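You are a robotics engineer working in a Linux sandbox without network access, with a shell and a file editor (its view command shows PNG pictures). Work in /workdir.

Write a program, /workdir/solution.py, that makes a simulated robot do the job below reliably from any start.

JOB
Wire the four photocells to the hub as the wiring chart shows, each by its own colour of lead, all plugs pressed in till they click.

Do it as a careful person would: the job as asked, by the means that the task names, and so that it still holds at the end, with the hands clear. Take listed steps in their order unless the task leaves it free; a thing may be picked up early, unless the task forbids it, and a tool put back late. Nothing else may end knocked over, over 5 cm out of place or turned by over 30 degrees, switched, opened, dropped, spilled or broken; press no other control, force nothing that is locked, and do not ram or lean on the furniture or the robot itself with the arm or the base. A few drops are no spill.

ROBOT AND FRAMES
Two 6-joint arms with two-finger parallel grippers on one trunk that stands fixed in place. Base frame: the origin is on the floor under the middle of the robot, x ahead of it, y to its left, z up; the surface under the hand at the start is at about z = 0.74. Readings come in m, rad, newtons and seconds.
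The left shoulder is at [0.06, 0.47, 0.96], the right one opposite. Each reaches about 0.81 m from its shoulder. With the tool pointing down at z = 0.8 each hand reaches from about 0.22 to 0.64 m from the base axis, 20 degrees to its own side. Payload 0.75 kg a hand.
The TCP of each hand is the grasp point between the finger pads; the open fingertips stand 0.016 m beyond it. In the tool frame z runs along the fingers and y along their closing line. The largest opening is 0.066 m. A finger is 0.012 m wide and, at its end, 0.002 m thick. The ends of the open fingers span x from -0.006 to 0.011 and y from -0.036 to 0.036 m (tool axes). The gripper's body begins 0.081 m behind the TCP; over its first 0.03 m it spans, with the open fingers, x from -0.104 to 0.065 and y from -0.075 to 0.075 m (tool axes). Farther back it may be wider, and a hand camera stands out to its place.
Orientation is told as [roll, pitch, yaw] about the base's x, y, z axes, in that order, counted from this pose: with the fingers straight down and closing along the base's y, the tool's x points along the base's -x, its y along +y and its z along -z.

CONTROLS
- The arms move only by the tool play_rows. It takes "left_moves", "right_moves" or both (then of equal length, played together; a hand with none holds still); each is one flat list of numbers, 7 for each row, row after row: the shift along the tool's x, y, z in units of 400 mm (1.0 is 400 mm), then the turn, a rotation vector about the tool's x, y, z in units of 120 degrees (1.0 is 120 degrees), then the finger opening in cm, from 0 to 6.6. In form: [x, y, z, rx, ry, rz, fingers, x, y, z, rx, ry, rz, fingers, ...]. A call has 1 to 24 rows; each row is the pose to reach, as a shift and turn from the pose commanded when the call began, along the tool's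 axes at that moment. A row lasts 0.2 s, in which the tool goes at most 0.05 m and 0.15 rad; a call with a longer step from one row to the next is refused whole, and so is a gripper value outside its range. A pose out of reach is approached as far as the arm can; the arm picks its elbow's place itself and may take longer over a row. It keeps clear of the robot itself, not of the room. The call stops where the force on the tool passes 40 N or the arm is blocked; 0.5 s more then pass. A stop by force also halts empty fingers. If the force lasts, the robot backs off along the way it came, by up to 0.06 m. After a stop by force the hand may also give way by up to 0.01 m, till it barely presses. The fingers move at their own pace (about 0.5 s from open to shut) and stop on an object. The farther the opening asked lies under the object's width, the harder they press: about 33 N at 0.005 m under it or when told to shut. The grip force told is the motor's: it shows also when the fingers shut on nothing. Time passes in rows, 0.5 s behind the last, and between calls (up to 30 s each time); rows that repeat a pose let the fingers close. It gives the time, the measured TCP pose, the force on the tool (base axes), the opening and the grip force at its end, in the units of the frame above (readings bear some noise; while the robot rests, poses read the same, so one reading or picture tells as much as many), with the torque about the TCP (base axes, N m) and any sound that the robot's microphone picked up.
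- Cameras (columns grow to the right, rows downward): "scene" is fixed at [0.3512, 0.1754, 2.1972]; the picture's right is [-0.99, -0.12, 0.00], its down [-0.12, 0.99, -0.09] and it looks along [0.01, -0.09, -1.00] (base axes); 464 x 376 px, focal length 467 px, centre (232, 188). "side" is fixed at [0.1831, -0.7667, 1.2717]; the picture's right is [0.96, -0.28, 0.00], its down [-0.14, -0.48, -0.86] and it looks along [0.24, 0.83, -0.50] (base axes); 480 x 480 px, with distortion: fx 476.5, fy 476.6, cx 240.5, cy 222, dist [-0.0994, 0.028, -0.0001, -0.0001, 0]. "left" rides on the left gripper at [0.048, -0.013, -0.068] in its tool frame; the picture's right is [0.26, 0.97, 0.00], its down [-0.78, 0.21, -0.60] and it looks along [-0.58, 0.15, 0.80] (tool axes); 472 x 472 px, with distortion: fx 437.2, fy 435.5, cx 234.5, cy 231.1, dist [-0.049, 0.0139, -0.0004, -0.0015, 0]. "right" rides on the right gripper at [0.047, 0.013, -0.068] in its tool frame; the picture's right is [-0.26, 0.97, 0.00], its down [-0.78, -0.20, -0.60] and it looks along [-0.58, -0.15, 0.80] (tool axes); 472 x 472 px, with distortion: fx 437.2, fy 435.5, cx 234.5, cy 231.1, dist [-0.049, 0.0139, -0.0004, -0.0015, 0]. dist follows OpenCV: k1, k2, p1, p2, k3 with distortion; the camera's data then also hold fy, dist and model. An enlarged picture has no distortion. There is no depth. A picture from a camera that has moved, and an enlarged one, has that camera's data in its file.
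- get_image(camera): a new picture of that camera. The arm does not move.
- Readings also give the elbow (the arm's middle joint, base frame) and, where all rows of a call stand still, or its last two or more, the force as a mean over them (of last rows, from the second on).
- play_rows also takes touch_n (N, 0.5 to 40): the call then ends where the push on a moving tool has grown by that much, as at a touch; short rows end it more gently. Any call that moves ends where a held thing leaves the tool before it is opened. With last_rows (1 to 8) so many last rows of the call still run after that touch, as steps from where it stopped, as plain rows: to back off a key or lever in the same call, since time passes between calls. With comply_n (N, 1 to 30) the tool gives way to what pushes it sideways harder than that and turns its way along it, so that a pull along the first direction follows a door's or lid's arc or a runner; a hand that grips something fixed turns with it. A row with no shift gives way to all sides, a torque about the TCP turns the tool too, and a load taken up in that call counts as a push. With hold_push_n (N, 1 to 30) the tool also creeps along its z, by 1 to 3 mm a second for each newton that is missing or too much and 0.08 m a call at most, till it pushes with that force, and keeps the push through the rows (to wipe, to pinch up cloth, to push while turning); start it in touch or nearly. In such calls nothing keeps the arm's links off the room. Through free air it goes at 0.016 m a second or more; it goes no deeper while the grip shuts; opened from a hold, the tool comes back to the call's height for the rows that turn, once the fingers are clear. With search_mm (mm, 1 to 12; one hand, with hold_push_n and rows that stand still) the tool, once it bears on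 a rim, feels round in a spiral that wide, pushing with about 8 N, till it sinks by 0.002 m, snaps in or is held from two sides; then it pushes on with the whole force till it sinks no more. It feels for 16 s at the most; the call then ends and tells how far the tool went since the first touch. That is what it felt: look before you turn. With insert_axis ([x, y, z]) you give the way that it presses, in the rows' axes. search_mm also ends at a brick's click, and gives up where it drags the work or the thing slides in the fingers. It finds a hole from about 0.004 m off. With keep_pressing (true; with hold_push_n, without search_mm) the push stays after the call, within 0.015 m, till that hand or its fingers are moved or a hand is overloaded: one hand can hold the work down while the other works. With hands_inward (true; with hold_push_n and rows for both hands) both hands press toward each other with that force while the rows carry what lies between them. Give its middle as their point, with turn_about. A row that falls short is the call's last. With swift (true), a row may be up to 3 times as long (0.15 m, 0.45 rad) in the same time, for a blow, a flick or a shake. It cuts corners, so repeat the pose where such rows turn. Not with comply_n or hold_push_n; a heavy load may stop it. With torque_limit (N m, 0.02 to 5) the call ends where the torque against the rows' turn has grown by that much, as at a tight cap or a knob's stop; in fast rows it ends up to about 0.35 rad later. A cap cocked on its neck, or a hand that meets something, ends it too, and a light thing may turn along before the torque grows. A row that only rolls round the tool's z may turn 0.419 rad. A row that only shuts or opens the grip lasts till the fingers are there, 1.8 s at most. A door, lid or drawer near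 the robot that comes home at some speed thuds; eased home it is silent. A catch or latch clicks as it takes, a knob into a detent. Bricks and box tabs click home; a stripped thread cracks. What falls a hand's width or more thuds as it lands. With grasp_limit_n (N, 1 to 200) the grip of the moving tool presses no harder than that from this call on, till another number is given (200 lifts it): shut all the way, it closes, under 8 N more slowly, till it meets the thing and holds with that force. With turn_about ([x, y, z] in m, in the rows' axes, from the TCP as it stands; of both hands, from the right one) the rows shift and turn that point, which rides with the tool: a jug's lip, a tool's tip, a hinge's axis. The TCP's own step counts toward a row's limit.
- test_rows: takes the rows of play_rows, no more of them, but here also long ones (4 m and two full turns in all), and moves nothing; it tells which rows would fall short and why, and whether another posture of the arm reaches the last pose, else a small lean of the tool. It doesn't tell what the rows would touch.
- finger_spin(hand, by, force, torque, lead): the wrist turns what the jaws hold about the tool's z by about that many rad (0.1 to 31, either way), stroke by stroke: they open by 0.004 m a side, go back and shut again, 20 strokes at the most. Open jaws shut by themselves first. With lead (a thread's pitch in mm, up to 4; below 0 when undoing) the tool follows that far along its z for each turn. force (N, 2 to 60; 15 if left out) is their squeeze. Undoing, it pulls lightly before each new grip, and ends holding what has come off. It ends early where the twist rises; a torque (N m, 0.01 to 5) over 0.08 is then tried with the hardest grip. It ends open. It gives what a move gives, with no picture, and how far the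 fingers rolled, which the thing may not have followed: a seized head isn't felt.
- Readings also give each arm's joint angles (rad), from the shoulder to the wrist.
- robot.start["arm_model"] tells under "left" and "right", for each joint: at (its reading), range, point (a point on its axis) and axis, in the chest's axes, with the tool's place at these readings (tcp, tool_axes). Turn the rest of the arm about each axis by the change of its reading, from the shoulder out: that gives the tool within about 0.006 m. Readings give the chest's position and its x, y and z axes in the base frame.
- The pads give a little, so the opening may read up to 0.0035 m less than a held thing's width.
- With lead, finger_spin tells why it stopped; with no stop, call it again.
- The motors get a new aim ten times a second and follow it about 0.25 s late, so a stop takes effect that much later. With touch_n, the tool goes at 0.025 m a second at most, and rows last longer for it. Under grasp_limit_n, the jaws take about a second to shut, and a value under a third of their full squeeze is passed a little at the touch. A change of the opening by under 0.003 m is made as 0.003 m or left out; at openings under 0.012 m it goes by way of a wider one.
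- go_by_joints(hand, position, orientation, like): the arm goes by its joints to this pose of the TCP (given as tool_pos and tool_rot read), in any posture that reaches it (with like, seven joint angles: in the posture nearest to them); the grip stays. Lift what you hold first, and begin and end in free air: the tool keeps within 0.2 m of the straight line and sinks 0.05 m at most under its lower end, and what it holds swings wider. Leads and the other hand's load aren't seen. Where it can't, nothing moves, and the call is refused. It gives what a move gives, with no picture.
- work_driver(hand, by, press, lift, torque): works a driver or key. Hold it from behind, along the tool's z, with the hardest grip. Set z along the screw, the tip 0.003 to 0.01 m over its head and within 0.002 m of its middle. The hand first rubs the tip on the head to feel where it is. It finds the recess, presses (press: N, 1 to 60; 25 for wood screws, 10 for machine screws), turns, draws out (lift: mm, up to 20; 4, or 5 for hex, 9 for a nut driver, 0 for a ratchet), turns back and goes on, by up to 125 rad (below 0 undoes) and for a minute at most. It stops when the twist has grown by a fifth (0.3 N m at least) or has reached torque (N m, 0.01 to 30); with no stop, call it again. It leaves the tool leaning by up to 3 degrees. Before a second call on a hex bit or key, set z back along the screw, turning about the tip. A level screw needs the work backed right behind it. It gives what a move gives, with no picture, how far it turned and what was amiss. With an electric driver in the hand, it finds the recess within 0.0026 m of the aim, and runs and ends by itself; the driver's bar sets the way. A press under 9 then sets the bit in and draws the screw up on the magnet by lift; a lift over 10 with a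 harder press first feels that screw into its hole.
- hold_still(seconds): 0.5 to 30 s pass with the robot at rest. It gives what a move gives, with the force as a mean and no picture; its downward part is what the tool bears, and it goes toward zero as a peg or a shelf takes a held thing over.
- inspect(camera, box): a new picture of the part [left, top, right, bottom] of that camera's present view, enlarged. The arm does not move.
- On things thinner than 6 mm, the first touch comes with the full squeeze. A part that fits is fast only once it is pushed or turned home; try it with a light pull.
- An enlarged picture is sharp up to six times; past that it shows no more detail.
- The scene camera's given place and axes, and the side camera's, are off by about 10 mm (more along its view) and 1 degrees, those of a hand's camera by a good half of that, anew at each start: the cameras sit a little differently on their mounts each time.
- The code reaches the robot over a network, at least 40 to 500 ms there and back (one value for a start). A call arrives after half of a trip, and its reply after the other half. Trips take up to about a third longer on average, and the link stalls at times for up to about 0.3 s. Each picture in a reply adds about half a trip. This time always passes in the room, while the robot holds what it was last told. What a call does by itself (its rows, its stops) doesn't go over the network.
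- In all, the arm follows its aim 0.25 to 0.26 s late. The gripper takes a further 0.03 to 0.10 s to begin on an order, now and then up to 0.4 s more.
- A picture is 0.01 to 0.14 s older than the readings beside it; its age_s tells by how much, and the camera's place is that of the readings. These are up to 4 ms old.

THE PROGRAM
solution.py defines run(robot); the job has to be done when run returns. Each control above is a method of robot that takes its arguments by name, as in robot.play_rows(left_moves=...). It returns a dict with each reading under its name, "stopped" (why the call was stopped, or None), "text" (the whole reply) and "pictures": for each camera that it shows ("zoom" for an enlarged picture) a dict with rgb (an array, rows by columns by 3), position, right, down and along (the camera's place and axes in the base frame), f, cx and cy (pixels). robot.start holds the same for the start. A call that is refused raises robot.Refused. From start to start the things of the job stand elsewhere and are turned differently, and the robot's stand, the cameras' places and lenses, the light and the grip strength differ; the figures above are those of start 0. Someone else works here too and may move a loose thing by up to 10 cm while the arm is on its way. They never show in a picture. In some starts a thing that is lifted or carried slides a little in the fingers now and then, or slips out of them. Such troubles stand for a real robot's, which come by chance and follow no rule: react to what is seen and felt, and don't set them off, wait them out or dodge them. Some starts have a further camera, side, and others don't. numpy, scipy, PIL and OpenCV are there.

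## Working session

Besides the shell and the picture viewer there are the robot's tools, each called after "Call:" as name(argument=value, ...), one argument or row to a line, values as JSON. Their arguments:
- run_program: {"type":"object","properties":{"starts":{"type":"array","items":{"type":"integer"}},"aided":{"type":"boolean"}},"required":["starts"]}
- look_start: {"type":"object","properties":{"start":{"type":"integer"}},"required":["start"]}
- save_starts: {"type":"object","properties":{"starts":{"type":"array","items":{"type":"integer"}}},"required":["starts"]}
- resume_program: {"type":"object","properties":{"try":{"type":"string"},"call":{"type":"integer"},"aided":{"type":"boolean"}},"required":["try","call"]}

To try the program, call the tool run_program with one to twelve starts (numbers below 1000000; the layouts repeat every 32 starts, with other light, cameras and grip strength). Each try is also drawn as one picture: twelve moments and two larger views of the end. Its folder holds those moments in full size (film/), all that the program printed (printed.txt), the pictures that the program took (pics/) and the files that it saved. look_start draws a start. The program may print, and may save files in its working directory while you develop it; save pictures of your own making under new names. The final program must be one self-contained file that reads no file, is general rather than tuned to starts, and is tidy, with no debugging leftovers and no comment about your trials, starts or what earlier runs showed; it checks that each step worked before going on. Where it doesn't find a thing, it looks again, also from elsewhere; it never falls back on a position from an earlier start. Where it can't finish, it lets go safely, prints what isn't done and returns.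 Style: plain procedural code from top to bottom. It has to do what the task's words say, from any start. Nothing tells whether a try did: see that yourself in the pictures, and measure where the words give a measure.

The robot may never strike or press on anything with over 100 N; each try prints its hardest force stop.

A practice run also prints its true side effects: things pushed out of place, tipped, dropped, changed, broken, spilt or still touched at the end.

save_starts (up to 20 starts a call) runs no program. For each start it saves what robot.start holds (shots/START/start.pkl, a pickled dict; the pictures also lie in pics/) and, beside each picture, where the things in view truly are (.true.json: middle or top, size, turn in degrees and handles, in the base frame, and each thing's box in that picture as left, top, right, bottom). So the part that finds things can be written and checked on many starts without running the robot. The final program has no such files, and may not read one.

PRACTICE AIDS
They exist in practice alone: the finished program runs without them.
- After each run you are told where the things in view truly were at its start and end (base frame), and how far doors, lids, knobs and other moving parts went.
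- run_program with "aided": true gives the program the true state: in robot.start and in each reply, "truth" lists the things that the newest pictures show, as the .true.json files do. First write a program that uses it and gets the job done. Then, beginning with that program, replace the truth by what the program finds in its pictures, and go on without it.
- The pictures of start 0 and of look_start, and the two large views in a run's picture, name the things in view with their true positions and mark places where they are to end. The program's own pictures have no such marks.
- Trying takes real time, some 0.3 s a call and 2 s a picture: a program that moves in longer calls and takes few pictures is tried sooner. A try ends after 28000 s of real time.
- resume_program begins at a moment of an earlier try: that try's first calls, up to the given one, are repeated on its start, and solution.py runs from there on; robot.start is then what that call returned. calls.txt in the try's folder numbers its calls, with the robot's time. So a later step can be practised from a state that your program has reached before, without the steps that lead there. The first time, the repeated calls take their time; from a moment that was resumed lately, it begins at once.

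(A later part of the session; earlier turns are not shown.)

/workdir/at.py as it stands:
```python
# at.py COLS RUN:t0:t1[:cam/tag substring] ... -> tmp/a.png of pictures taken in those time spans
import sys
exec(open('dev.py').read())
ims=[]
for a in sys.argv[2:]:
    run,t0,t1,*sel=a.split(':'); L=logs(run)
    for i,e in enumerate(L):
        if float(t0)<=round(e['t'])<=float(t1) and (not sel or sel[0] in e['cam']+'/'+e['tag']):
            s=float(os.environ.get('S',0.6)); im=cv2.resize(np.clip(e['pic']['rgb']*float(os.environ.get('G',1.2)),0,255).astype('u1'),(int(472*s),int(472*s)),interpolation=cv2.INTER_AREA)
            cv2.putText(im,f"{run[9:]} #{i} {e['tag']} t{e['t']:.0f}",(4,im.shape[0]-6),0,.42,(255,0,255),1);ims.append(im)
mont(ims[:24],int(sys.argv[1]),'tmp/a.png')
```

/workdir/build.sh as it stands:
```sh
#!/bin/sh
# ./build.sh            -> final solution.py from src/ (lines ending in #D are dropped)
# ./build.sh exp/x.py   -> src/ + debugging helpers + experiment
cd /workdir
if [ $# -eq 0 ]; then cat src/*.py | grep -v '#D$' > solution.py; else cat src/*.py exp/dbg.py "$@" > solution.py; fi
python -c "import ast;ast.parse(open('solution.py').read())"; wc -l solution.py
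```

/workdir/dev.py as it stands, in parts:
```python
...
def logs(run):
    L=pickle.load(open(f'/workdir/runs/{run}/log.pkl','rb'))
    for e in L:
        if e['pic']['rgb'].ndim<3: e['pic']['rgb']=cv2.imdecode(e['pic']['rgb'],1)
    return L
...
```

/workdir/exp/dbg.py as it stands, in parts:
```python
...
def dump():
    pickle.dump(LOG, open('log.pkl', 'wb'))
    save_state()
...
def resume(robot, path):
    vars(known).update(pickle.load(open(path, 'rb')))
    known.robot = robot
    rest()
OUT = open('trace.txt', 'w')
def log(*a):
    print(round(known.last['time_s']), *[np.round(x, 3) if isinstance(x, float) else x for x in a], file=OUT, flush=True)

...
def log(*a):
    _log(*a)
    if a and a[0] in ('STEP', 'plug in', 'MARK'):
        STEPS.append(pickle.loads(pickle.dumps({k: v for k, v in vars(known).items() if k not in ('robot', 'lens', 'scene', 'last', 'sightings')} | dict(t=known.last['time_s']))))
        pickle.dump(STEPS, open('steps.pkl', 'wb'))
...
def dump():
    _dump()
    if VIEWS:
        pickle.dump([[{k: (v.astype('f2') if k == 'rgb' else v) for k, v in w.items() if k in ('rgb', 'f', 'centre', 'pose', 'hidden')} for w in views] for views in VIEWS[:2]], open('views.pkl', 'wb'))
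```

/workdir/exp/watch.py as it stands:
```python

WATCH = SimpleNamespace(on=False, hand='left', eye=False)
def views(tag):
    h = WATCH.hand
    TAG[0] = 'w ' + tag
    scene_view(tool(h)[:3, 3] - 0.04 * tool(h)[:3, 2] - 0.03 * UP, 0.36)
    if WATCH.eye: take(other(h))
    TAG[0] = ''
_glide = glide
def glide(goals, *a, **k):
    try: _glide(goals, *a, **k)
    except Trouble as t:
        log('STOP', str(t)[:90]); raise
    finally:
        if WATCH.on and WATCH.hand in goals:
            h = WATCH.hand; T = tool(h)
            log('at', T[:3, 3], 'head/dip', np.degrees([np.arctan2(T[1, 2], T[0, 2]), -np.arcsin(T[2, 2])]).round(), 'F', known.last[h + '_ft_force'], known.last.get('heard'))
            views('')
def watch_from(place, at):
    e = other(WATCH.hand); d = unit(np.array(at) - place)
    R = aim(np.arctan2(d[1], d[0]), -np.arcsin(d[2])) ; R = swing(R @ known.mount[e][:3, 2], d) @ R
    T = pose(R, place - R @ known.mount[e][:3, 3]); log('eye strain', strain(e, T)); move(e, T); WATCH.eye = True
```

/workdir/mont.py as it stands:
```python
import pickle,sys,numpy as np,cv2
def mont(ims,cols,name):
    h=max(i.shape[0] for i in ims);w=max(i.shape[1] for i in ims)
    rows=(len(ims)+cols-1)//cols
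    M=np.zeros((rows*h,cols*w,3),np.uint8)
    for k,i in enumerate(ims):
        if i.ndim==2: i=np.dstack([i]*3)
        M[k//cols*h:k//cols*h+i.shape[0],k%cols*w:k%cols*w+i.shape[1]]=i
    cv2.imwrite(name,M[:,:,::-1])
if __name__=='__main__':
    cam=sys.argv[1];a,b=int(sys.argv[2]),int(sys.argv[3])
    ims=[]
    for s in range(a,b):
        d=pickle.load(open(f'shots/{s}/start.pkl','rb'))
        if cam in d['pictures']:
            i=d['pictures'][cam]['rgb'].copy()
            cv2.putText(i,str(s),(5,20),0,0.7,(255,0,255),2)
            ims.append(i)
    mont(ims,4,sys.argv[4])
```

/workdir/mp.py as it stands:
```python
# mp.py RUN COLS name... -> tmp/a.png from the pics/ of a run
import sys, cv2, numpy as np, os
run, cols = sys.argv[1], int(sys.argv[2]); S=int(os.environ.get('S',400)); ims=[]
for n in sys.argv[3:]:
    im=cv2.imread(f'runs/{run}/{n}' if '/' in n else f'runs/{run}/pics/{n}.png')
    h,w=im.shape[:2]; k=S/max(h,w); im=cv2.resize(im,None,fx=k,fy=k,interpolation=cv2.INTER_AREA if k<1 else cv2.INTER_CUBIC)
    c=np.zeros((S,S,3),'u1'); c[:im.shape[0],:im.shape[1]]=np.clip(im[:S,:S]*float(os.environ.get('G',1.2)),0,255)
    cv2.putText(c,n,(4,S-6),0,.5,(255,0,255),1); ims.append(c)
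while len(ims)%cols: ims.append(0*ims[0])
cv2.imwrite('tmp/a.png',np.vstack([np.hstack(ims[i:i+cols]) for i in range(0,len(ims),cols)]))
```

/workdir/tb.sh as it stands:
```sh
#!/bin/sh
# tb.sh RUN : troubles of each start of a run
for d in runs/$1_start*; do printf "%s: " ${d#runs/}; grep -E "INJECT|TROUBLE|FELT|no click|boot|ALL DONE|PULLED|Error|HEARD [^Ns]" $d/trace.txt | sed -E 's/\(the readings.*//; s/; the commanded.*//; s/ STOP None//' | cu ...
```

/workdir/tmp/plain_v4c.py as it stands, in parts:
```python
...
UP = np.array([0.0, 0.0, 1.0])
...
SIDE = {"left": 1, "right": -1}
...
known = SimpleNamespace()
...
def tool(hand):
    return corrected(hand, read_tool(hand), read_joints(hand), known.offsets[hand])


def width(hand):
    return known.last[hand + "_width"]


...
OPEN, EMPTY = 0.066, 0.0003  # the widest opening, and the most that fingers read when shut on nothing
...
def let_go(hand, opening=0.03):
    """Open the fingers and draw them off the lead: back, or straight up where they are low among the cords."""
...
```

```bash
cd /workdir; cat runs/063_start1048/trace.txt; S=0.8 G=1.5 python at.py 4 063_start1048:0:9999
```

```text
528 eye strain -0.354
538 HEARD None STOP stopped in row 5 (left hand): the force on the tool changed by as much as was asked; the commanded pose now lies on the row's line, as far along as the tool got
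538 STOP stopped in row 5 (left hand): the force on the tool changed by as much as was asked; the c
538 at [ 0.4404 -0.0015  0.8469] head/dip [-90.  44.] F [1.5, -1.8, -1.3] None
538 FELT [('left', array([ 0.4404, -0.0015,  0.8469]), array([ 0.4513, -0.006 ,  1.06  ]), [1.5, -1.8, -1.3])]
540 at [0.4436 0.0021 0.8152] head/dip [-90.  43.] F [2.1, 0.0, 4.7] None
547 at [ 0.4353 -0.1041  0.8692] head/dip [-90.   1.] F [-7.7, 9.9, 5.0] None
550 HEARD None STOP stopped in row 2 (left hand): the force on the tool changed by as much as was asked; the commanded pose now lies on the row's line, as far along as the tool got
550 STOP stopped in row 2 (left hand): the force on the tool changed by as much as was asked; the c
550 at [ 0.4348 -0.0991  0.8724] head/dip [-90.   3.] F [-2.7, 3.8, 0.7] None
550 FELT [('left', array([ 0.4348, -0.0991,  0.8724]), array([ 0.4353, -0.1041,  1.06  ]), [-2.7, 3.8, 0.7])]
551 at [ 0.4339 -0.0989  0.8722] head/dip [-90.   3.] F [2.5, -2.0, -1.2] None
555 HEARD None STOP stopped in row 3 (left hand): the force on the tool changed by as much as was asked; the commanded pose now lies on the row's line, as far along as the tool got
555 STOP stopped in row 3 (left hand): the force on the tool changed by as much as was asked; the c
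555 at [ 0.4118 -0.0649  0.8559] head/dip [-88.  10.] F [-1.2, 0.1, 0.1] None
555 FELT [('left', array([ 0.4118, -0.0649,  0.8559]), array([ 0.3452, -0.0381,  0.8572]), [-1.2, 0.1, 0.1])]
557 HEARD None STOP stopped in row 2 (left hand): the force on the tool changed by as much as was asked; the commanded pose now lies on the row's line, as far along as the tool got
557 STOP stopped in row 2 (left hand): the force on the tool changed by as much as was asked; the c
557 at [ 0.413  -0.0626  0.8563] head/dip [-89.  11.] F [-1.3, -0.4, 0.5] None
557 FELT [('left', array([ 0.413 , -0.0626,  0.8563]), array([ 0.4118, -0.0649,  1.06  ]), [-1.3, -0.4, 0.5])]
Traceback (most recent call last):
  File "solution.py", line 2219, in run
    let_go('left', 0.024)
    ~~~~~~^^^^^^^^^^^^^^^
  File "solution.py", line 1302, in let_go
    rise(hand, ABOVE_CORDS)
    ~~~~^^^^^^^^^^^^^^^^^^^
  File "solution.py", line 1284, in rise
    raise Trouble(f"a cord holds the {hand} hand back")
<run_path>.Trouble: a cord holds the left hand back
```

View /workdir/tmp/a.png

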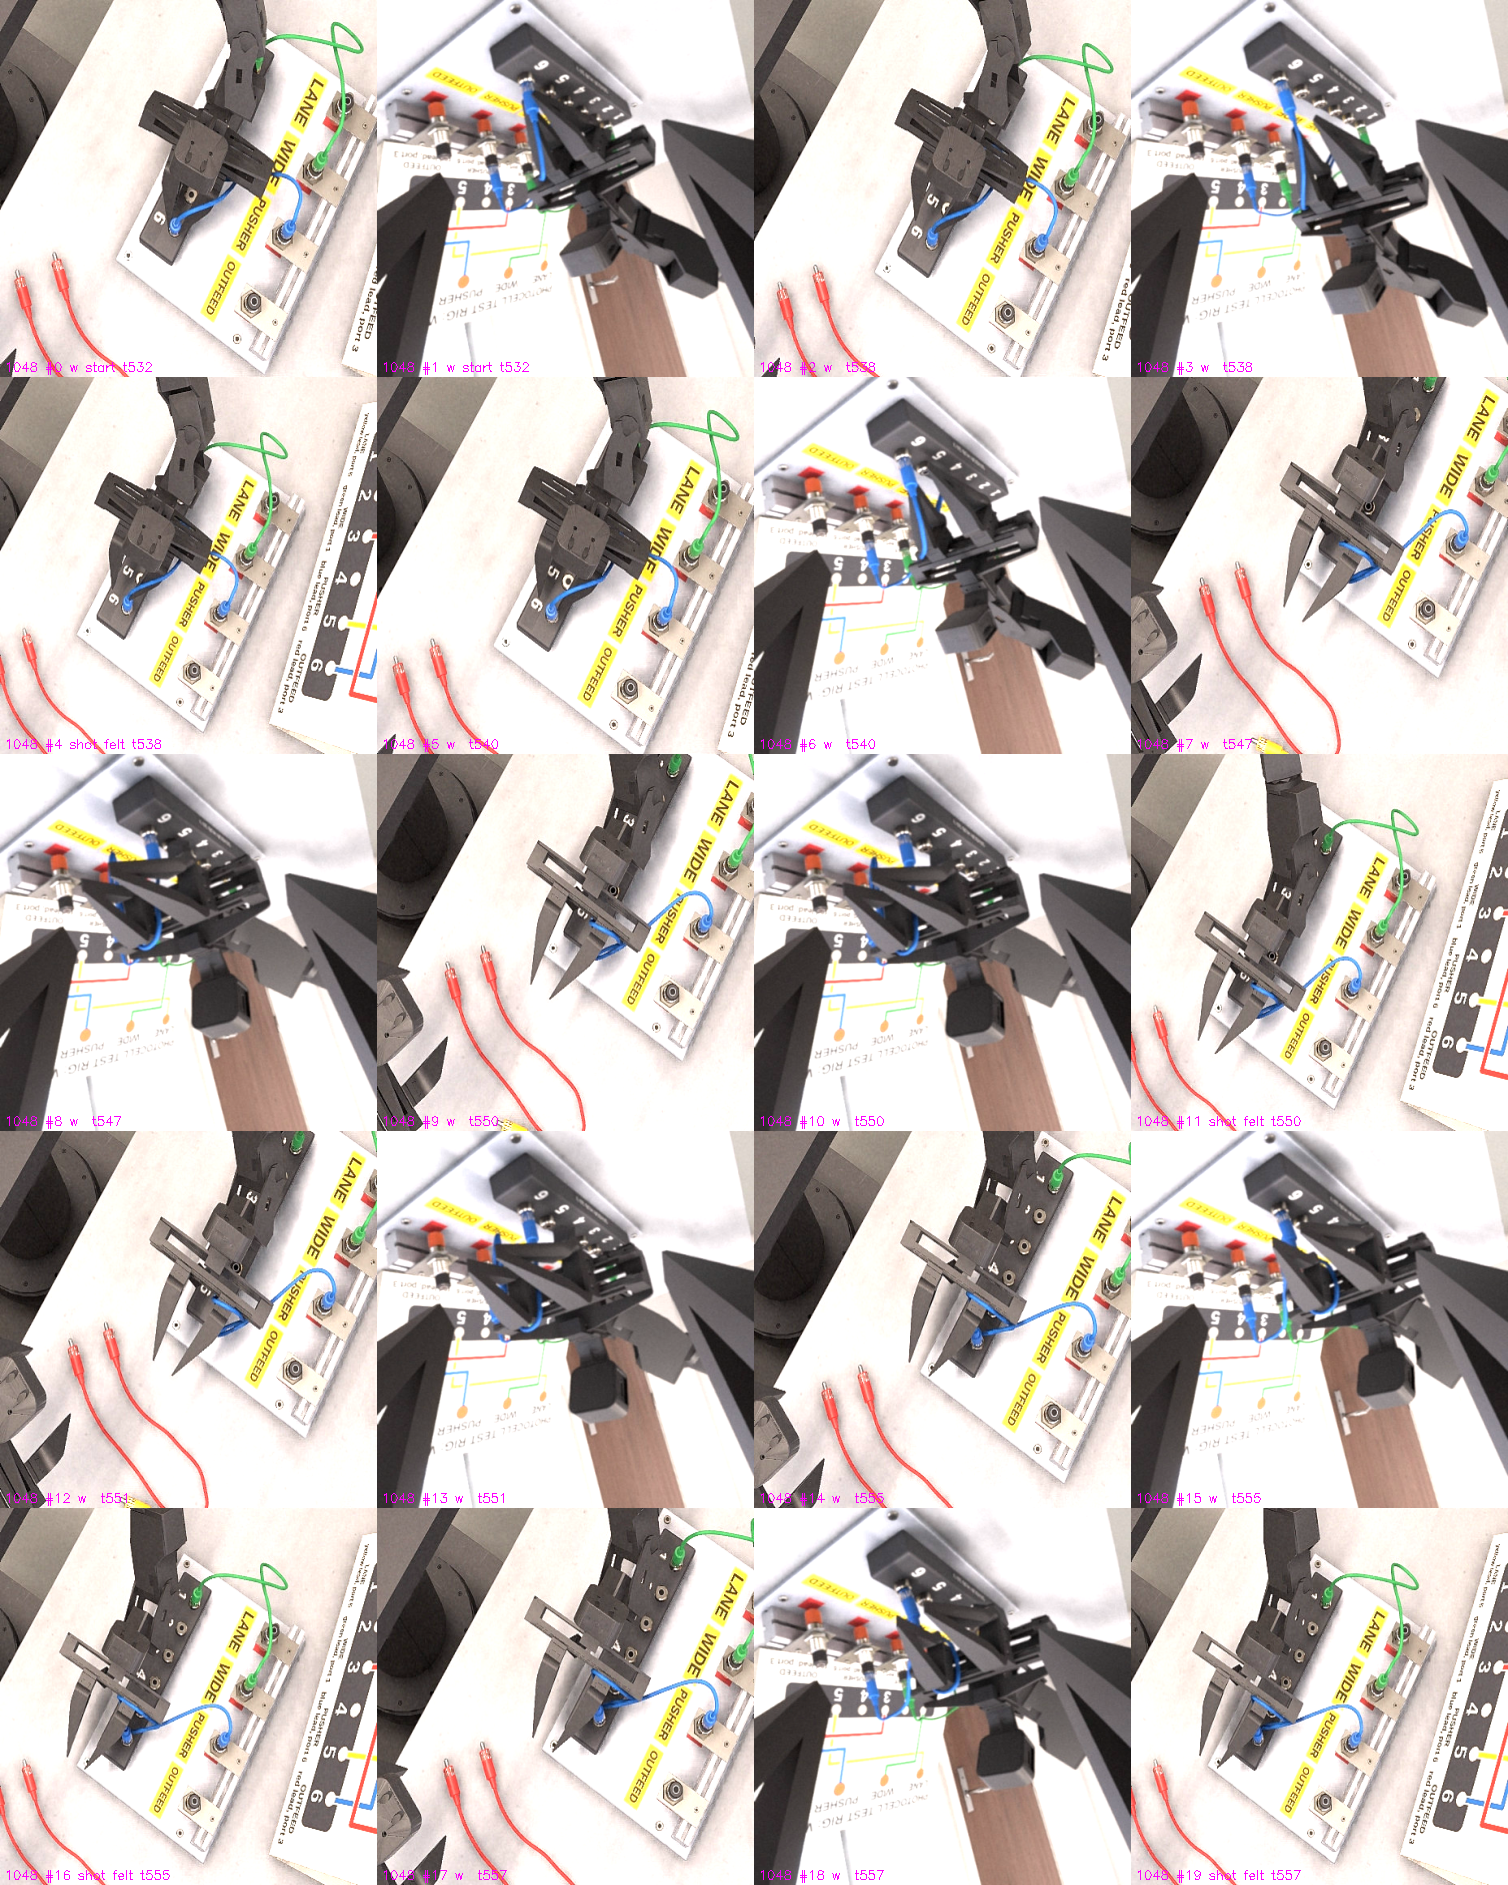

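```bash
cd /workdir && python - <<'E'
exec(open('dev.py').read())
L=logs('063_start1048'); ims=[]
for i,b in ((1,(130,60,370,300)),(3,(130,60,370,300)),(6,(130,60,370,300)),(15,(130,60,370,300))):
    im=L[i]['pic']['rgb'][b[1]:b[3],b[0]:b[2]][::-1,::-1]; im=(255*(im/255.)**0.55).astype('u1')
    ims.append(cv2.resize(im,(640,640),interpolation=cv2.INTER_CUBIC))
mont(ims,2,'tmp/a.png')
E
```

```text
(no output)
```

View /workdir/tmp/a.png

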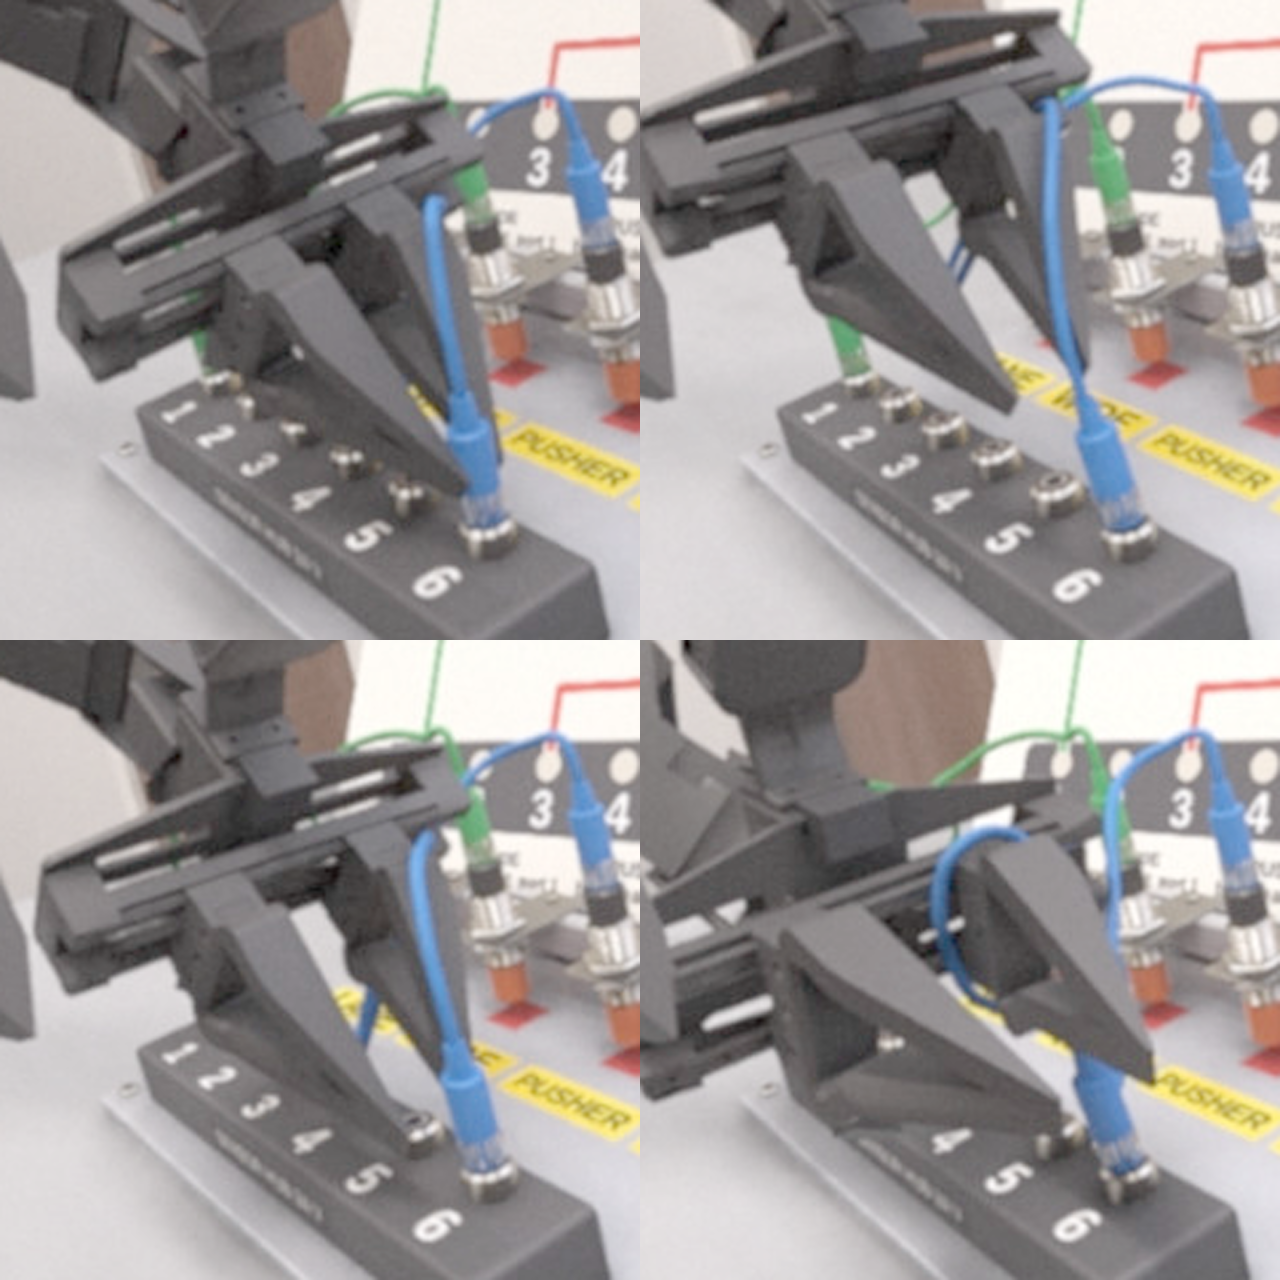

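```bash
cd /workdir
cat > exp/e30.py <<'E'
def run(robot):
    resume(robot, '/workdir/runs/062_start1039/state0.pkl')
    known.seated = {'WIDE': 'green', 'port 1': 'green', 'PUSHER': 'blue', 'port 6': 'blue', 'OUTFEED': 'red', 'port 3': 'red', 'LANE': 'yellow'}
    known.opening = {h: 0 if width(h) < 0.02 else OPEN for h in SIDE}
    log({h: (tool(h)[:3, 3], width(h)) for h in SIDE})
    try:
        if width('right') > 0.02: watch_from(np.array([0.25, -0.12, 1.0]), tool('left')[:3, 3] + 0.08 * UP)
        WATCH.on = True; views('start')
        let_go('left', 0.024)
    except Exception as e:
        import traceback; traceback.print_exc(file=OUT); print('CRASH', repr(e))
    dump()
E
./build.sh exp/watch.py exp/e30.py; grep -B3 -A6 -H "FELT" runs/0[345]*/trace.txt | grep -E "CLICK|FELT|TROUBLE" | cut -c1-170 | sed 's/trace.txt//; s/array//g' | head -70
```

```text
2223 solution.py
runs/036_start12/-305 CLICK port 1 [0. 0.] 0
runs/036_start12/:314 FELT right [0.3442 0.0193 0.9525] [0.3418 0.0221 1.06  ] [-0.3, 0.3, 2.0]
runs/036_start12/-541 CLICK port 6 [0. 0.] 0
runs/036_start12/:548 FELT right [ 0.3505 -0.1693  0.8763] [ 0.3495 -0.1692  1.06  ] [-1.7, -1.0, 2.1]
runs/036_start12/:553 FELT right [ 0.3501 -0.1527  0.8458] [ 0.3561 -0.0647  0.9009] [3.8, 2.3, -5.3]
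runs/036_start12/:558 FELT right [ 0.348  -0.1558  0.8824] [ 0.3501 -0.1527  1.06  ] [-0.4, -0.3, 2.7]
runs/036_start12/:563 FELT right [ 0.3463 -0.183   0.829 ] [ 0.3453 -0.2425  0.806 ] [1.4, -0.2, 3.0]
runs/036_start16/-592 CLICK port 3 [0. 0.] 0
runs/036_start16/:598 FELT right [0.4431 0.0999 0.8787] [0.4441 0.0993 1.06  ] [1.7, 5.0, 1.0]
runs/036_start16/:601 FELT right [0.4236 0.0875 0.8314] [0.381  0.067  0.8084] [2.8, 5.5, -0.4]
runs/036_start16/:611 FELT right [0.4186 0.0877 1.0355] [0.4236 0.0875 1.06  ] [3.6, 8.4, 3.0]
runs/036_start16/:623 FELT right [0.5025 0.0423 0.9017] [0.5048 0.0428 1.06  ] [-0.1, -0.5, 1.6]
runs/036_start16/-623 TROUBLE a cord holds the right hand back
runs/036_start16/:628 FELT right [0.4921 0.043  0.9185] [0.5023 0.0418 1.06  ] [-0.8, 0.1, 1.1]
runs/036_start16/:633 FELT right [0.4885 0.0828 0.8699] [0.4826 0.1397 0.8944] [5.5, 10.1, -4.7]
runs/036_start16/:636 FELT right [0.4864 0.077  0.8979] [0.4885 0.0828 1.06  ] [-2.7, -2.8, -0.3]
runs/036_start16/:642 FELT right [0.5174 0.0285 0.873 ] [ 0.5682 -0.0187  0.8944] [-3.7, -5.1, 1.2]
runs/036_start16/:644 FELT right [0.5075 0.0356 0.8937] [0.5174 0.0285 1.06  ] [-0.8, -0.1, 0.8]
runs/036_start16/:649 FELT right [0.4982 0.037  0.9063] [0.5075 0.0355 1.06  ] [-2.0, 0.2, 0.3]
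runs/036_start16/:654 FELT right [0.4943 0.084  0.867 ] [0.4864 0.1311 0.8859] [3.9, 6.6, -2.9]
runs/036_start16/:656 FELT right [0.4932 0.0784 0.8874] [0.4943 0.084  1.06  ] [-0.1, 0.1, 0.5]
runs/036_start16/:662 FELT right [0.5197 0.0288 0.8651] [ 0.5752 -0.0255  0.8859] [-5.3, -6.4, 0.9]
runs/036_start16/:665 FELT right [0.51   0.0363 0.8843] [0.5197 0.0288 1.06  ] [-0.7, -0.2, 0.4]
runs/036_start16/:669 FELT right [0.4993 0.0401 0.9021] [0.5099 0.0364 1.06  ] [-1.0, 0.2, -0.1]
runs/036_start16/:674 FELT right [0.4971 0.1028 0.8666] [0.4855 0.1335 0.8818] [6.6, 8.7, -4.2]
runs/036_start16/:677 FELT right [0.4958 0.098  0.8852] [0.4971 0.1028 1.06  ] [0.2, 0.4, 0.9]
runs/036_start16/:682 FELT right [0.5196 0.0454 0.8625] [ 0.5777 -0.0211  0.8818] [-3.4, -3.8, 0.8]
runs/036_start16/:686 FELT right [0.5069 0.0547 0.8847] [0.5196 0.0454 1.06  ] [0.0, 0.1, 1.9]
runs/036_start17/-554 CLICK port 3 [0. 0.] 0
runs/036_start17/:560 FELT left [0.3857 0.1621 0.8783] [0.387  0.1579 1.06  ] [0.0, 0.5, 2.5]
runs/036_start17/:566 FELT left [0.3615 0.1684 0.8271] [0.3151 0.1813 0.8037] [0.8, -1.4, 2.0]
runs/036_start17/-784 CLICK port 6 [0. 0.] 0
runs/036_start17/:791 FELT left [0.3887 0.0394 0.8818] [0.389 0.04  1.06 ] [-1.3, 0.9, 1.9]
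runs/036_start17/-1012 CLICK port 5 [0. 0.] 0
runs/036_start17/:1018 FELT left [0.3894 0.085  0.8666] [0.3884 0.0787 1.06  ] [0.2, 1.5, 1.4]
runs/036_start19/:527 FELT right [ 0.2379 -0.0594  1.0338] [ 0.2372 -0.0615  1.06  ] [1.7, 4.7, 2.9]
runs/036_start19/:532 FELT right [ 0.2228 -0.0542  1.0159] [ 0.1875 -0.0415  1.0379] [2.0, 4.0, 1.6]
runs/036_start19/:538 FELT right [ 0.224  -0.0524  1.0949] [ 0.2228 -0.0542  1.0959] [2.9, 4.2, 1.9]
runs/036_start19/-538 TROUBLE a cord holds the right hand back
runs/036_start19/-604 TROUBLE the green lead is no longer where it was
runs/036_start19/:955 FELT left [ 0.3847 -0.1342  0.8157] [ 0.3844 -0.1384  1.06  ] [2.0, -4.9, 0.6]
runs/036_start19/:964 FELT left [ 0.3793 -0.1328  0.9628] [ 0.3847 -0.1342  1.06  ] [4.4, -8.3, 3.4]
runs/036_start19/:969 FELT left [ 0.3941 -0.1467  0.9459] [ 0.4642 -0.1975  1.0028] [-2.8, 3.3, -2.5]
runs/036_start19/:972 FELT left [ 0.3943 -0.1452  0.9682] [ 0.3941 -0.1467  1.06  ] [-3.4, 8.1, -1.0]
runs/036_start19/:983 FELT left [ 0.3258 -0.0831  0.9528] [ 0.3244 -0.0841  1.06  ] [2.6, -5.5, 3.4]
runs/036_start19/:989 FELT left [ 0.3485 -0.082   0.9093] [ 0.4689 -0.0843  0.9796] [-2.4, 2.9, -2.0]
runs/036_start19/:993 FELT left [ 0.3482 -0.0804  0.9458] [ 0.3485 -0.082   1.06  ] [5.5, -9.5, 3.1]
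runs/036_start19/:999 FELT left [ 0.3457 -0.1225  0.9311] [ 0.3538 -0.2227  0.9796] [0.2, -1.0, -0.3]
runs/036_start19/:1004 FELT left [ 0.3454 -0.1201  0.9631] [ 0.3457 -0.1225  1.06  ] [1.2, -5.6, 1.5]
runs/036_start19/:1122 FELT left [0.3997 0.0367 1.2683] [0.3998 0.0343 1.28  ] [3.8, -3.3, 4.5]
runs/036_start19/-1313 CLICK port 6 [0. 0.] 0
runs/036_start19/:1319 FELT left [ 0.2964 -0.0053  0.8597] [ 0.301  -0.0078  1.06  ] [0.0, -0.8, 3.4]
runs/036_start19/:1333 FELT left [ 0.2779 -0.106   0.9278] [ 0.2781 -0.1097  1.06  ] [-1.1, 1.1, 1.6]
runs/036_start19/-1333 TROUBLE a cord holds the left hand back
runs/036_start19/:1341 FELT left [ 0.2786 -0.1026  0.9503] [ 0.2777 -0.1054  1.06  ] [0.7, 0.0, -0.8]
runs/036_start19/:1348 FELT left [ 0.2729 -0.154   0.9043] [ 0.2536 -0.2176  0.9245] [5.7, -7.9, -4.5]
runs/036_start19/:1352 FELT left [ 0.2754 -0.1491  0.9318] [ 0.2729 -0.154   1.06  ] [-0.4, 1.3, 1.0]
runs/036_start19/:1357 FELT left [ 0.2803 -0.1235  0.8869] [ 0.2888 -0.0414  0.827 ] [3.4, -3.7, -0.3]
runs/036_start19/:1363 FELT left [ 0.2817 -0.1196  0.9322] [ 0.2803 -0.1235  1.06  ] [-0.1, 2.0, 0.3]
runs/036_start19/:1369 FELT left [ 0.3156 -0.1443  0.889 ] [ 0.3553 -0.1679  0.9013] [6.3, -8.4, -3.4]
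runs/036_start19/:1373 FELT left [ 0.3111 -0.1391  0.9066] [ 0.3156 -0.1443  1.06  ] [-1.1, 1.9, 0.0]
runs/036_start19/:1382 FELT left [ 0.2132 -0.1244  0.8912] [ 0.1788 -0.1326  0.9013] [-1.9, 6.2, 1.7]
runs/036_start19/:1386 FELT left [ 0.2308 -0.1166  0.9135] [ 0.2132 -0.1244  1.06  ] [1.5, 2.2, 0.3]
runs/036_start19/:1393 FELT left [ 0.241  -0.108   0.9227] [ 0.2306 -0.1163  1.06  ] [0.7, 2.8, 0.4]
runs/036_start19/:1400 FELT left [ 0.2462 -0.1511  0.8884] [ 0.2224 -0.2136  0.925 ] [3.2, -6.4, -4.7]
runs/036_start19/:1404 FELT left [ 0.2632 -0.1405  0.916 ] [ 0.2462 -0.1511  1.06  ] [1.7, 1.3, 0.5]
runs/036_start19/:1412 FELT left [ 0.2452 -0.0457  0.8331] [ 0.2474 -0.0357  0.8275] [-0.7, -1.2, 0.7]
runs/036_start19/-1630 CLICK port 5 [0. 0.] 0
runs/036_start19/:1637 FELT left [0.2947 0.0314 0.8774] [0.2989 0.0298 1.06  ] [0.7, 0.4, 0.8]
runs/036_start19/:1643 FELT left [ 0.2878 -0.0045  0.8515] [ 0.2809 -0.0731  0.9048] [3.3, -3.9, -2.9]
```

Call:
resume_program(
  try="061_start1039",
  call=633,
  aided=true,
)

```text
start 1039: the program ran to its end; ended at 1250 s after 38 calls; force stops 0; side effects: none; picture: runs/064_start1039/film.png
truly, at the start (base frame, m): yellow lead middle [0.441, -0.35, 0.743]; yellow plug middle [0.352, -0.258, 0.746], turned -125.0 degrees; yellow plug middle [0.325, -0.297, 0.746], turned -125.0 degrees; green lead middle [0.369, 0.368, 0.743]; green plug middle [0.241, 0.37, 0.746], turned -80.0 degrees; green plug middle [0.249, 0.323, 0.746], turned -80.0 degrees; blue lead middle [0.471, 0.435, 0.743]; blue plug middle [0.347, 0.469, 0.746], turned -94.0 degrees; blue plug middle [0.343, 0.421, 0.746], turned -94.0 degrees; red lead middle [0.429, -0.059, 0.743]; red plug middle [0.299, -0.07, 0.746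], turned -64.0 degrees; red plug middle [0.32, -0.113, 0.746], turned -64.0 degrees; wiring chart middle [0.641, 0.047, 0.873], turned -90.0 degrees
truly, at the end (base frame, m): yellow lead middle [0.341, 0.169, 0.897]; yellow plug middle [0.35, 0.074, 0.802], turned 144.0 degrees; yellow plug middle [0.462, 0.241, 0.838], turned 90.0 degrees; green lead middle [0.423, 0.237, 0.842]; green plug middle [0.35, 0.225, 0.802], turned 8.0 degrees; green plug middle [0.462, 0.167, 0.837], turned -110.0 degrees; blue lead middle [0.397, 0.017, 0.829]; blue plug middle [0.35, 0.035, 0.801], turned -129.0 degrees; blue plug middle [0.462, 0.093, 0.838], turned -72.0 degrees; red lead middle [0.415, 0.079, 0.793]; red plug middle [0.462, 0.019, 0.837], turned -100.0 degrees; red plug middle [0.435, 0.062, 0.755], turned -56.0 degrees; wiring chart middle [0.641, 0.047, 0.873], turned -90.0 degrees
```

```bash
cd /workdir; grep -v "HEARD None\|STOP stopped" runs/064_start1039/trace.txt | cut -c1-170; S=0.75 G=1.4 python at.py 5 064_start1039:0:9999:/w
```

```text
1188 {'left': (array([0.3536, 0.07  , 0.8144]), 0.0096), 'right': (array([ 0.2695, -0.5742,  0.9925]), 0.0659)}
1188 eye strain -0.43
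1202 at [0.3646 0.0914 0.9493] head/dip [-17.  34.] F [2.3, -1.3, -1.4] None
1202 FELT [('left', array([0.3646, 0.0914, 0.9493]), array([0.3529, 0.07  , 1.06  ]), [2.3, -1.3, -1.4])]
1204 at [0.363  0.0907 0.9141] head/dip [-18.  34.] F [0.9, -0.4, 2.8] None
1210 at [0.4618 0.0604 0.96  ] head/dip [-18.   1.] F [-5.3, 5.4, 2.7] None
1215 at [0.4676 0.0724 0.9835] head/dip [-16.   4.] F [-0.7, 0.8, -1.5] None
1215 FELT [('left', array([0.4676, 0.0724, 0.9835]), array([0.4618, 0.0604, 1.06  ]), [-0.7, 0.8, -1.5])]
1217 at [0.466  0.0715 0.9536] head/dip [-16.   4.] F [0.0, 0.1, 2.5] None
1227 at [0.2955 0.1146 0.8732] head/dip [-18.  68.] F [3.9, -6.8, -3.1] None
1232 at [0.3042 0.122  0.9337] head/dip [-11.  68.] F [2.4, -3.6, 1.7] None
1232 FELT [('left', array([0.3042, 0.122 , 0.9337]), array([0.2955, 0.1146, 1.06  ]), [2.4, -3.6, 1.7])]
1234 at [0.3003 0.1259 0.8654] head/dip [-9. 69.] F [0.7, -1.6, 3.3] None
1243 at [0.4239 0.1678 0.942 ] head/dip [-17.  17.] F [2.8, -6.5, -4.4] None
1249 at [0.4229 0.1697 1.0602] head/dip [-17.  17.] F [-0.3, -1.6, -4.9] None
```

View /workdir/tmp/a.png

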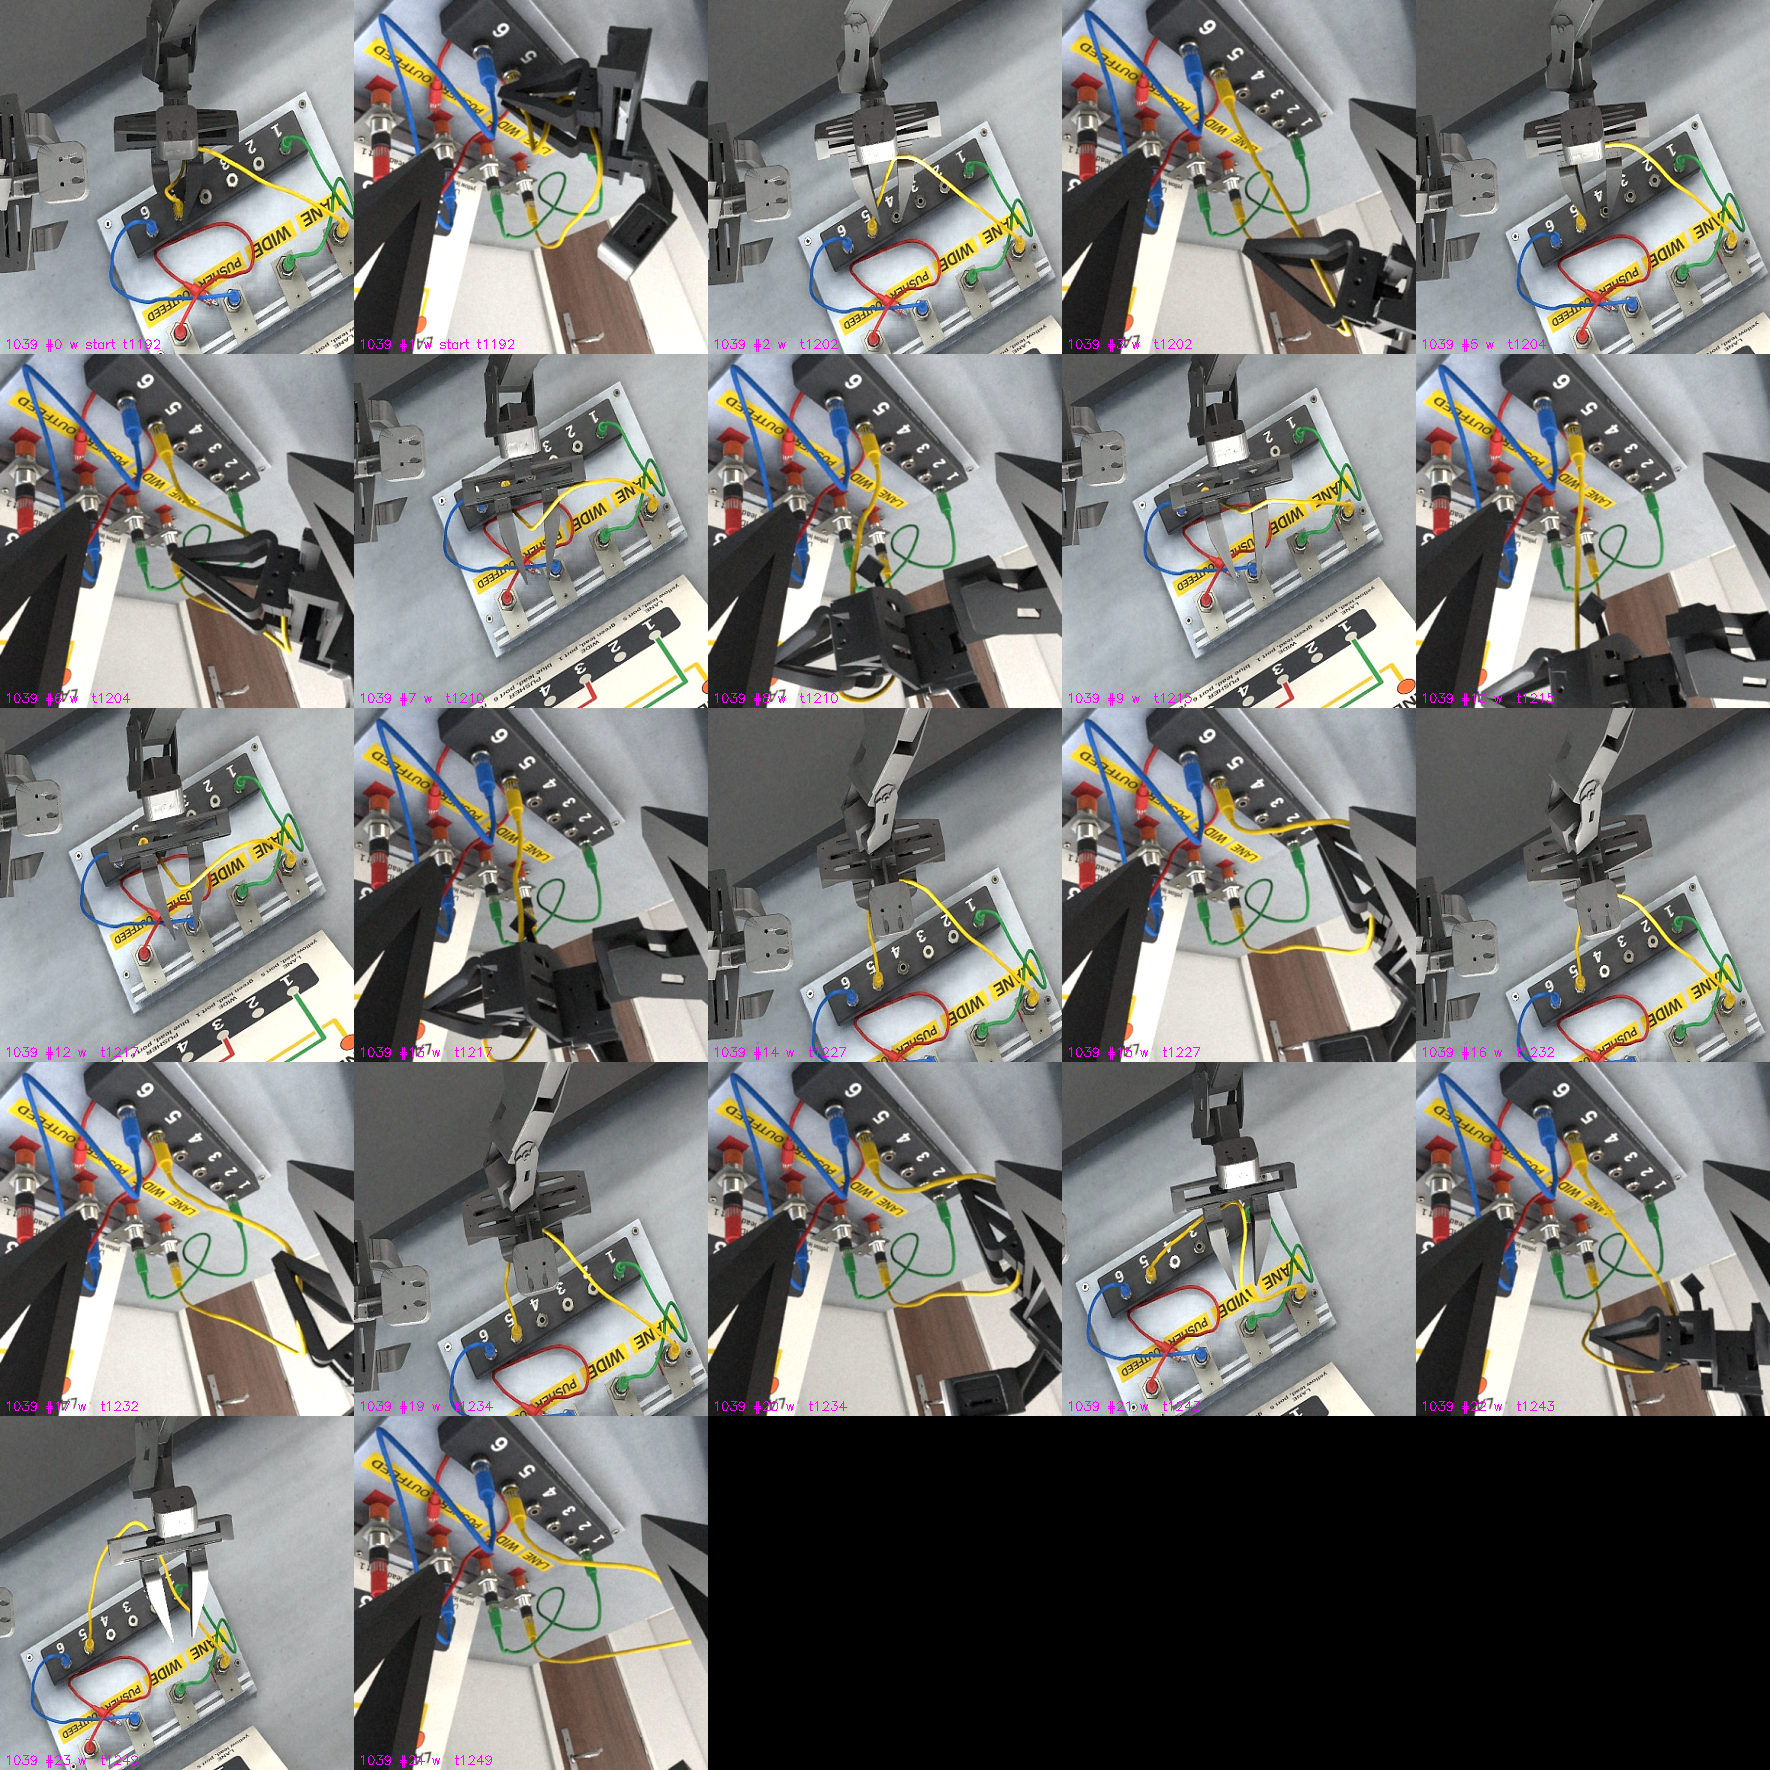

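```bash
cd /workdir
ls runs/061_start1039/pics | grep png | sort -n | awk -F_ '$1>490 && $1<560' | tr '\n' ' '; echo; ls runs/061_start1040/pics | grep png | sort -n | awk -F_ '$1>430 && $1<560' | tr '\n' ' '; echo; ls runs/061_start1040/film; for r in 041 048 049 050 052; do ./tb.sh $r 2>/dev/null | grep FELT | sed 's/array//g' | cut -c1-330; done
```

```text
492_left.png 496_zoom.png 504_zoom.png 524_zoom.png 525_zoom.png 526_zoom.png 527_zoom.png 528_zoom.png 529_zoom.png 530_zoom.png 533_right.png 545_left.png 547_left.png 549_left.png 552_left.png 556_left.png 558_left.png 
434_right.png 436_right.png 439_right.png 442_right.png 444_right.png 447_right.png 449_right.png 460_right.png 462_right.png 464_right.png 466_right.png 470_right.png 472_right.png 475_right.png 477_right.png 481_right.png 483_right.png 487_zoom.png 492_zoom.png 498_zoom.png 518_zoom.png 519_zoom.png 520_zoom.png 521_zoom.png 522_zoom.png 523_zoom.png 524_zoom.png 527_left.png 543_right.png 545_right.png 550_right.png 552_right.png 554_right.png 557_right.png 559_right.png 
00_0s.png
01_31s.png
02_120s.png
03_170s.png
04_242s.png
05_379s.png
06_524s.png
07_808s.png
08_945s.png
09_1111s.png
10_1367s.png
11_1567s.png
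041_start74: 926 FELT right [ 0.4342 -0.1256  0.8909] [ 0.4441 -0.125   1.06  ] [0.7, 1.0, -1.7]|958 ALL DONE|
041_start95: 1105 TROUBLE the yellow plug hangs out of reach|1216 TROUBLE the yellow plug does not show between the fingers|1222 FELT left [ 0.3477 -0.0716  0.8141] [ 0.348 -0.072  0.98 ] [1.3, 0.3, 0.0]|1222 TROUBLE a cord holds the left hand back|1227 FELT left [ 0.347  -0.0713  0.8142] [ 0.3477 -0.0717  0.98  ] [0.9, 0.3, 0.0
049_start70: 458 FELT [('left', ([0.3164, 0.0795, 1.2984]), ([0.32 , 0.099, 1.309]), [-2.0, 2.3, -3.9]), ('right'|
050_start3: 487 FELT [('left', ([0.3041, 0.0652, 1.2854]), ([0.32 , 0.099, 1.309]), [-1.9, -0.9, -1.9]), ('right|
052_start3: 491 FELT [('left', ([0.3008, 0.0985, 1.2716]), ([0.32, 0.14, 1.21]), [-4.0, 1.9, -4.6]), ('right', a|494 TROUBLE the cord has caught on a gripper|501 HEARD thud|
```

```bash
cd /workdir && S=400 G=1.3 python mp.py 061_start1039 4 504_zoom 524_zoom 526_zoom 528_zoom && cp tmp/a.png tmp/b.png && S=400 G=1.3 python mp.py 061_start1040 4 449_right 466_right 483_right 487_zoom 492_zoom 498_zoom film/07_808s.png 518_zoom && python -c "
import cv2,numpy as np
cv2.imwrite('tmp/a.png',np.vstack([cv2.imread('tmp/b.png'),cv2.imread('tmp/a.png')]))"; for f in 483_right 487_zoom 492_zoom 498_zoom; do cat runs/061_start1040/pics/$f.json | tr -d ' \n' | cut -c1-200; echo; done
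```

```text
{"position":[0.2079,-0.0332,1.0441],"right":[-0.3061,0.9441,-0.122],"down":[0.2793,0.2116,0.9366],"along":[0.91,0.2526,-0.3285],"f":437.2,"cx":234.5,"cy":231.1,"fy":435.5,"dist":[-0.049,0.0139,-0.0004

{"position":[0.2246,-0.0235,1.0434],"right":[-0.2989,0.9459,-0.1263],"down":[0.2726,0.2114,0.9386],"along":[0.9145,0.2462,-0.321],"f":652.5,"cx":286.6,"cy":352.6,"age_s":0.115}

{"position":[0.5054,-0.0907,0.8811],"right":[-0.883,0.4114,0.2259],"down":[0.1854,-0.1365,0.9731],"along":[0.4312,0.9011,0.0443],"f":652.5,"cx":285.0,"cy":352.6,"age_s":0.12}

{"position":[0.5068,-0.0892,0.8829],"right":[-0.8869,0.405,0.2222],"down":[0.1839,-0.1317,0.974],"along":[0.4238,0.9047,0.0423],"f":652.5,"cx":283.5,"cy":352.6,"age_s":0.138}
```

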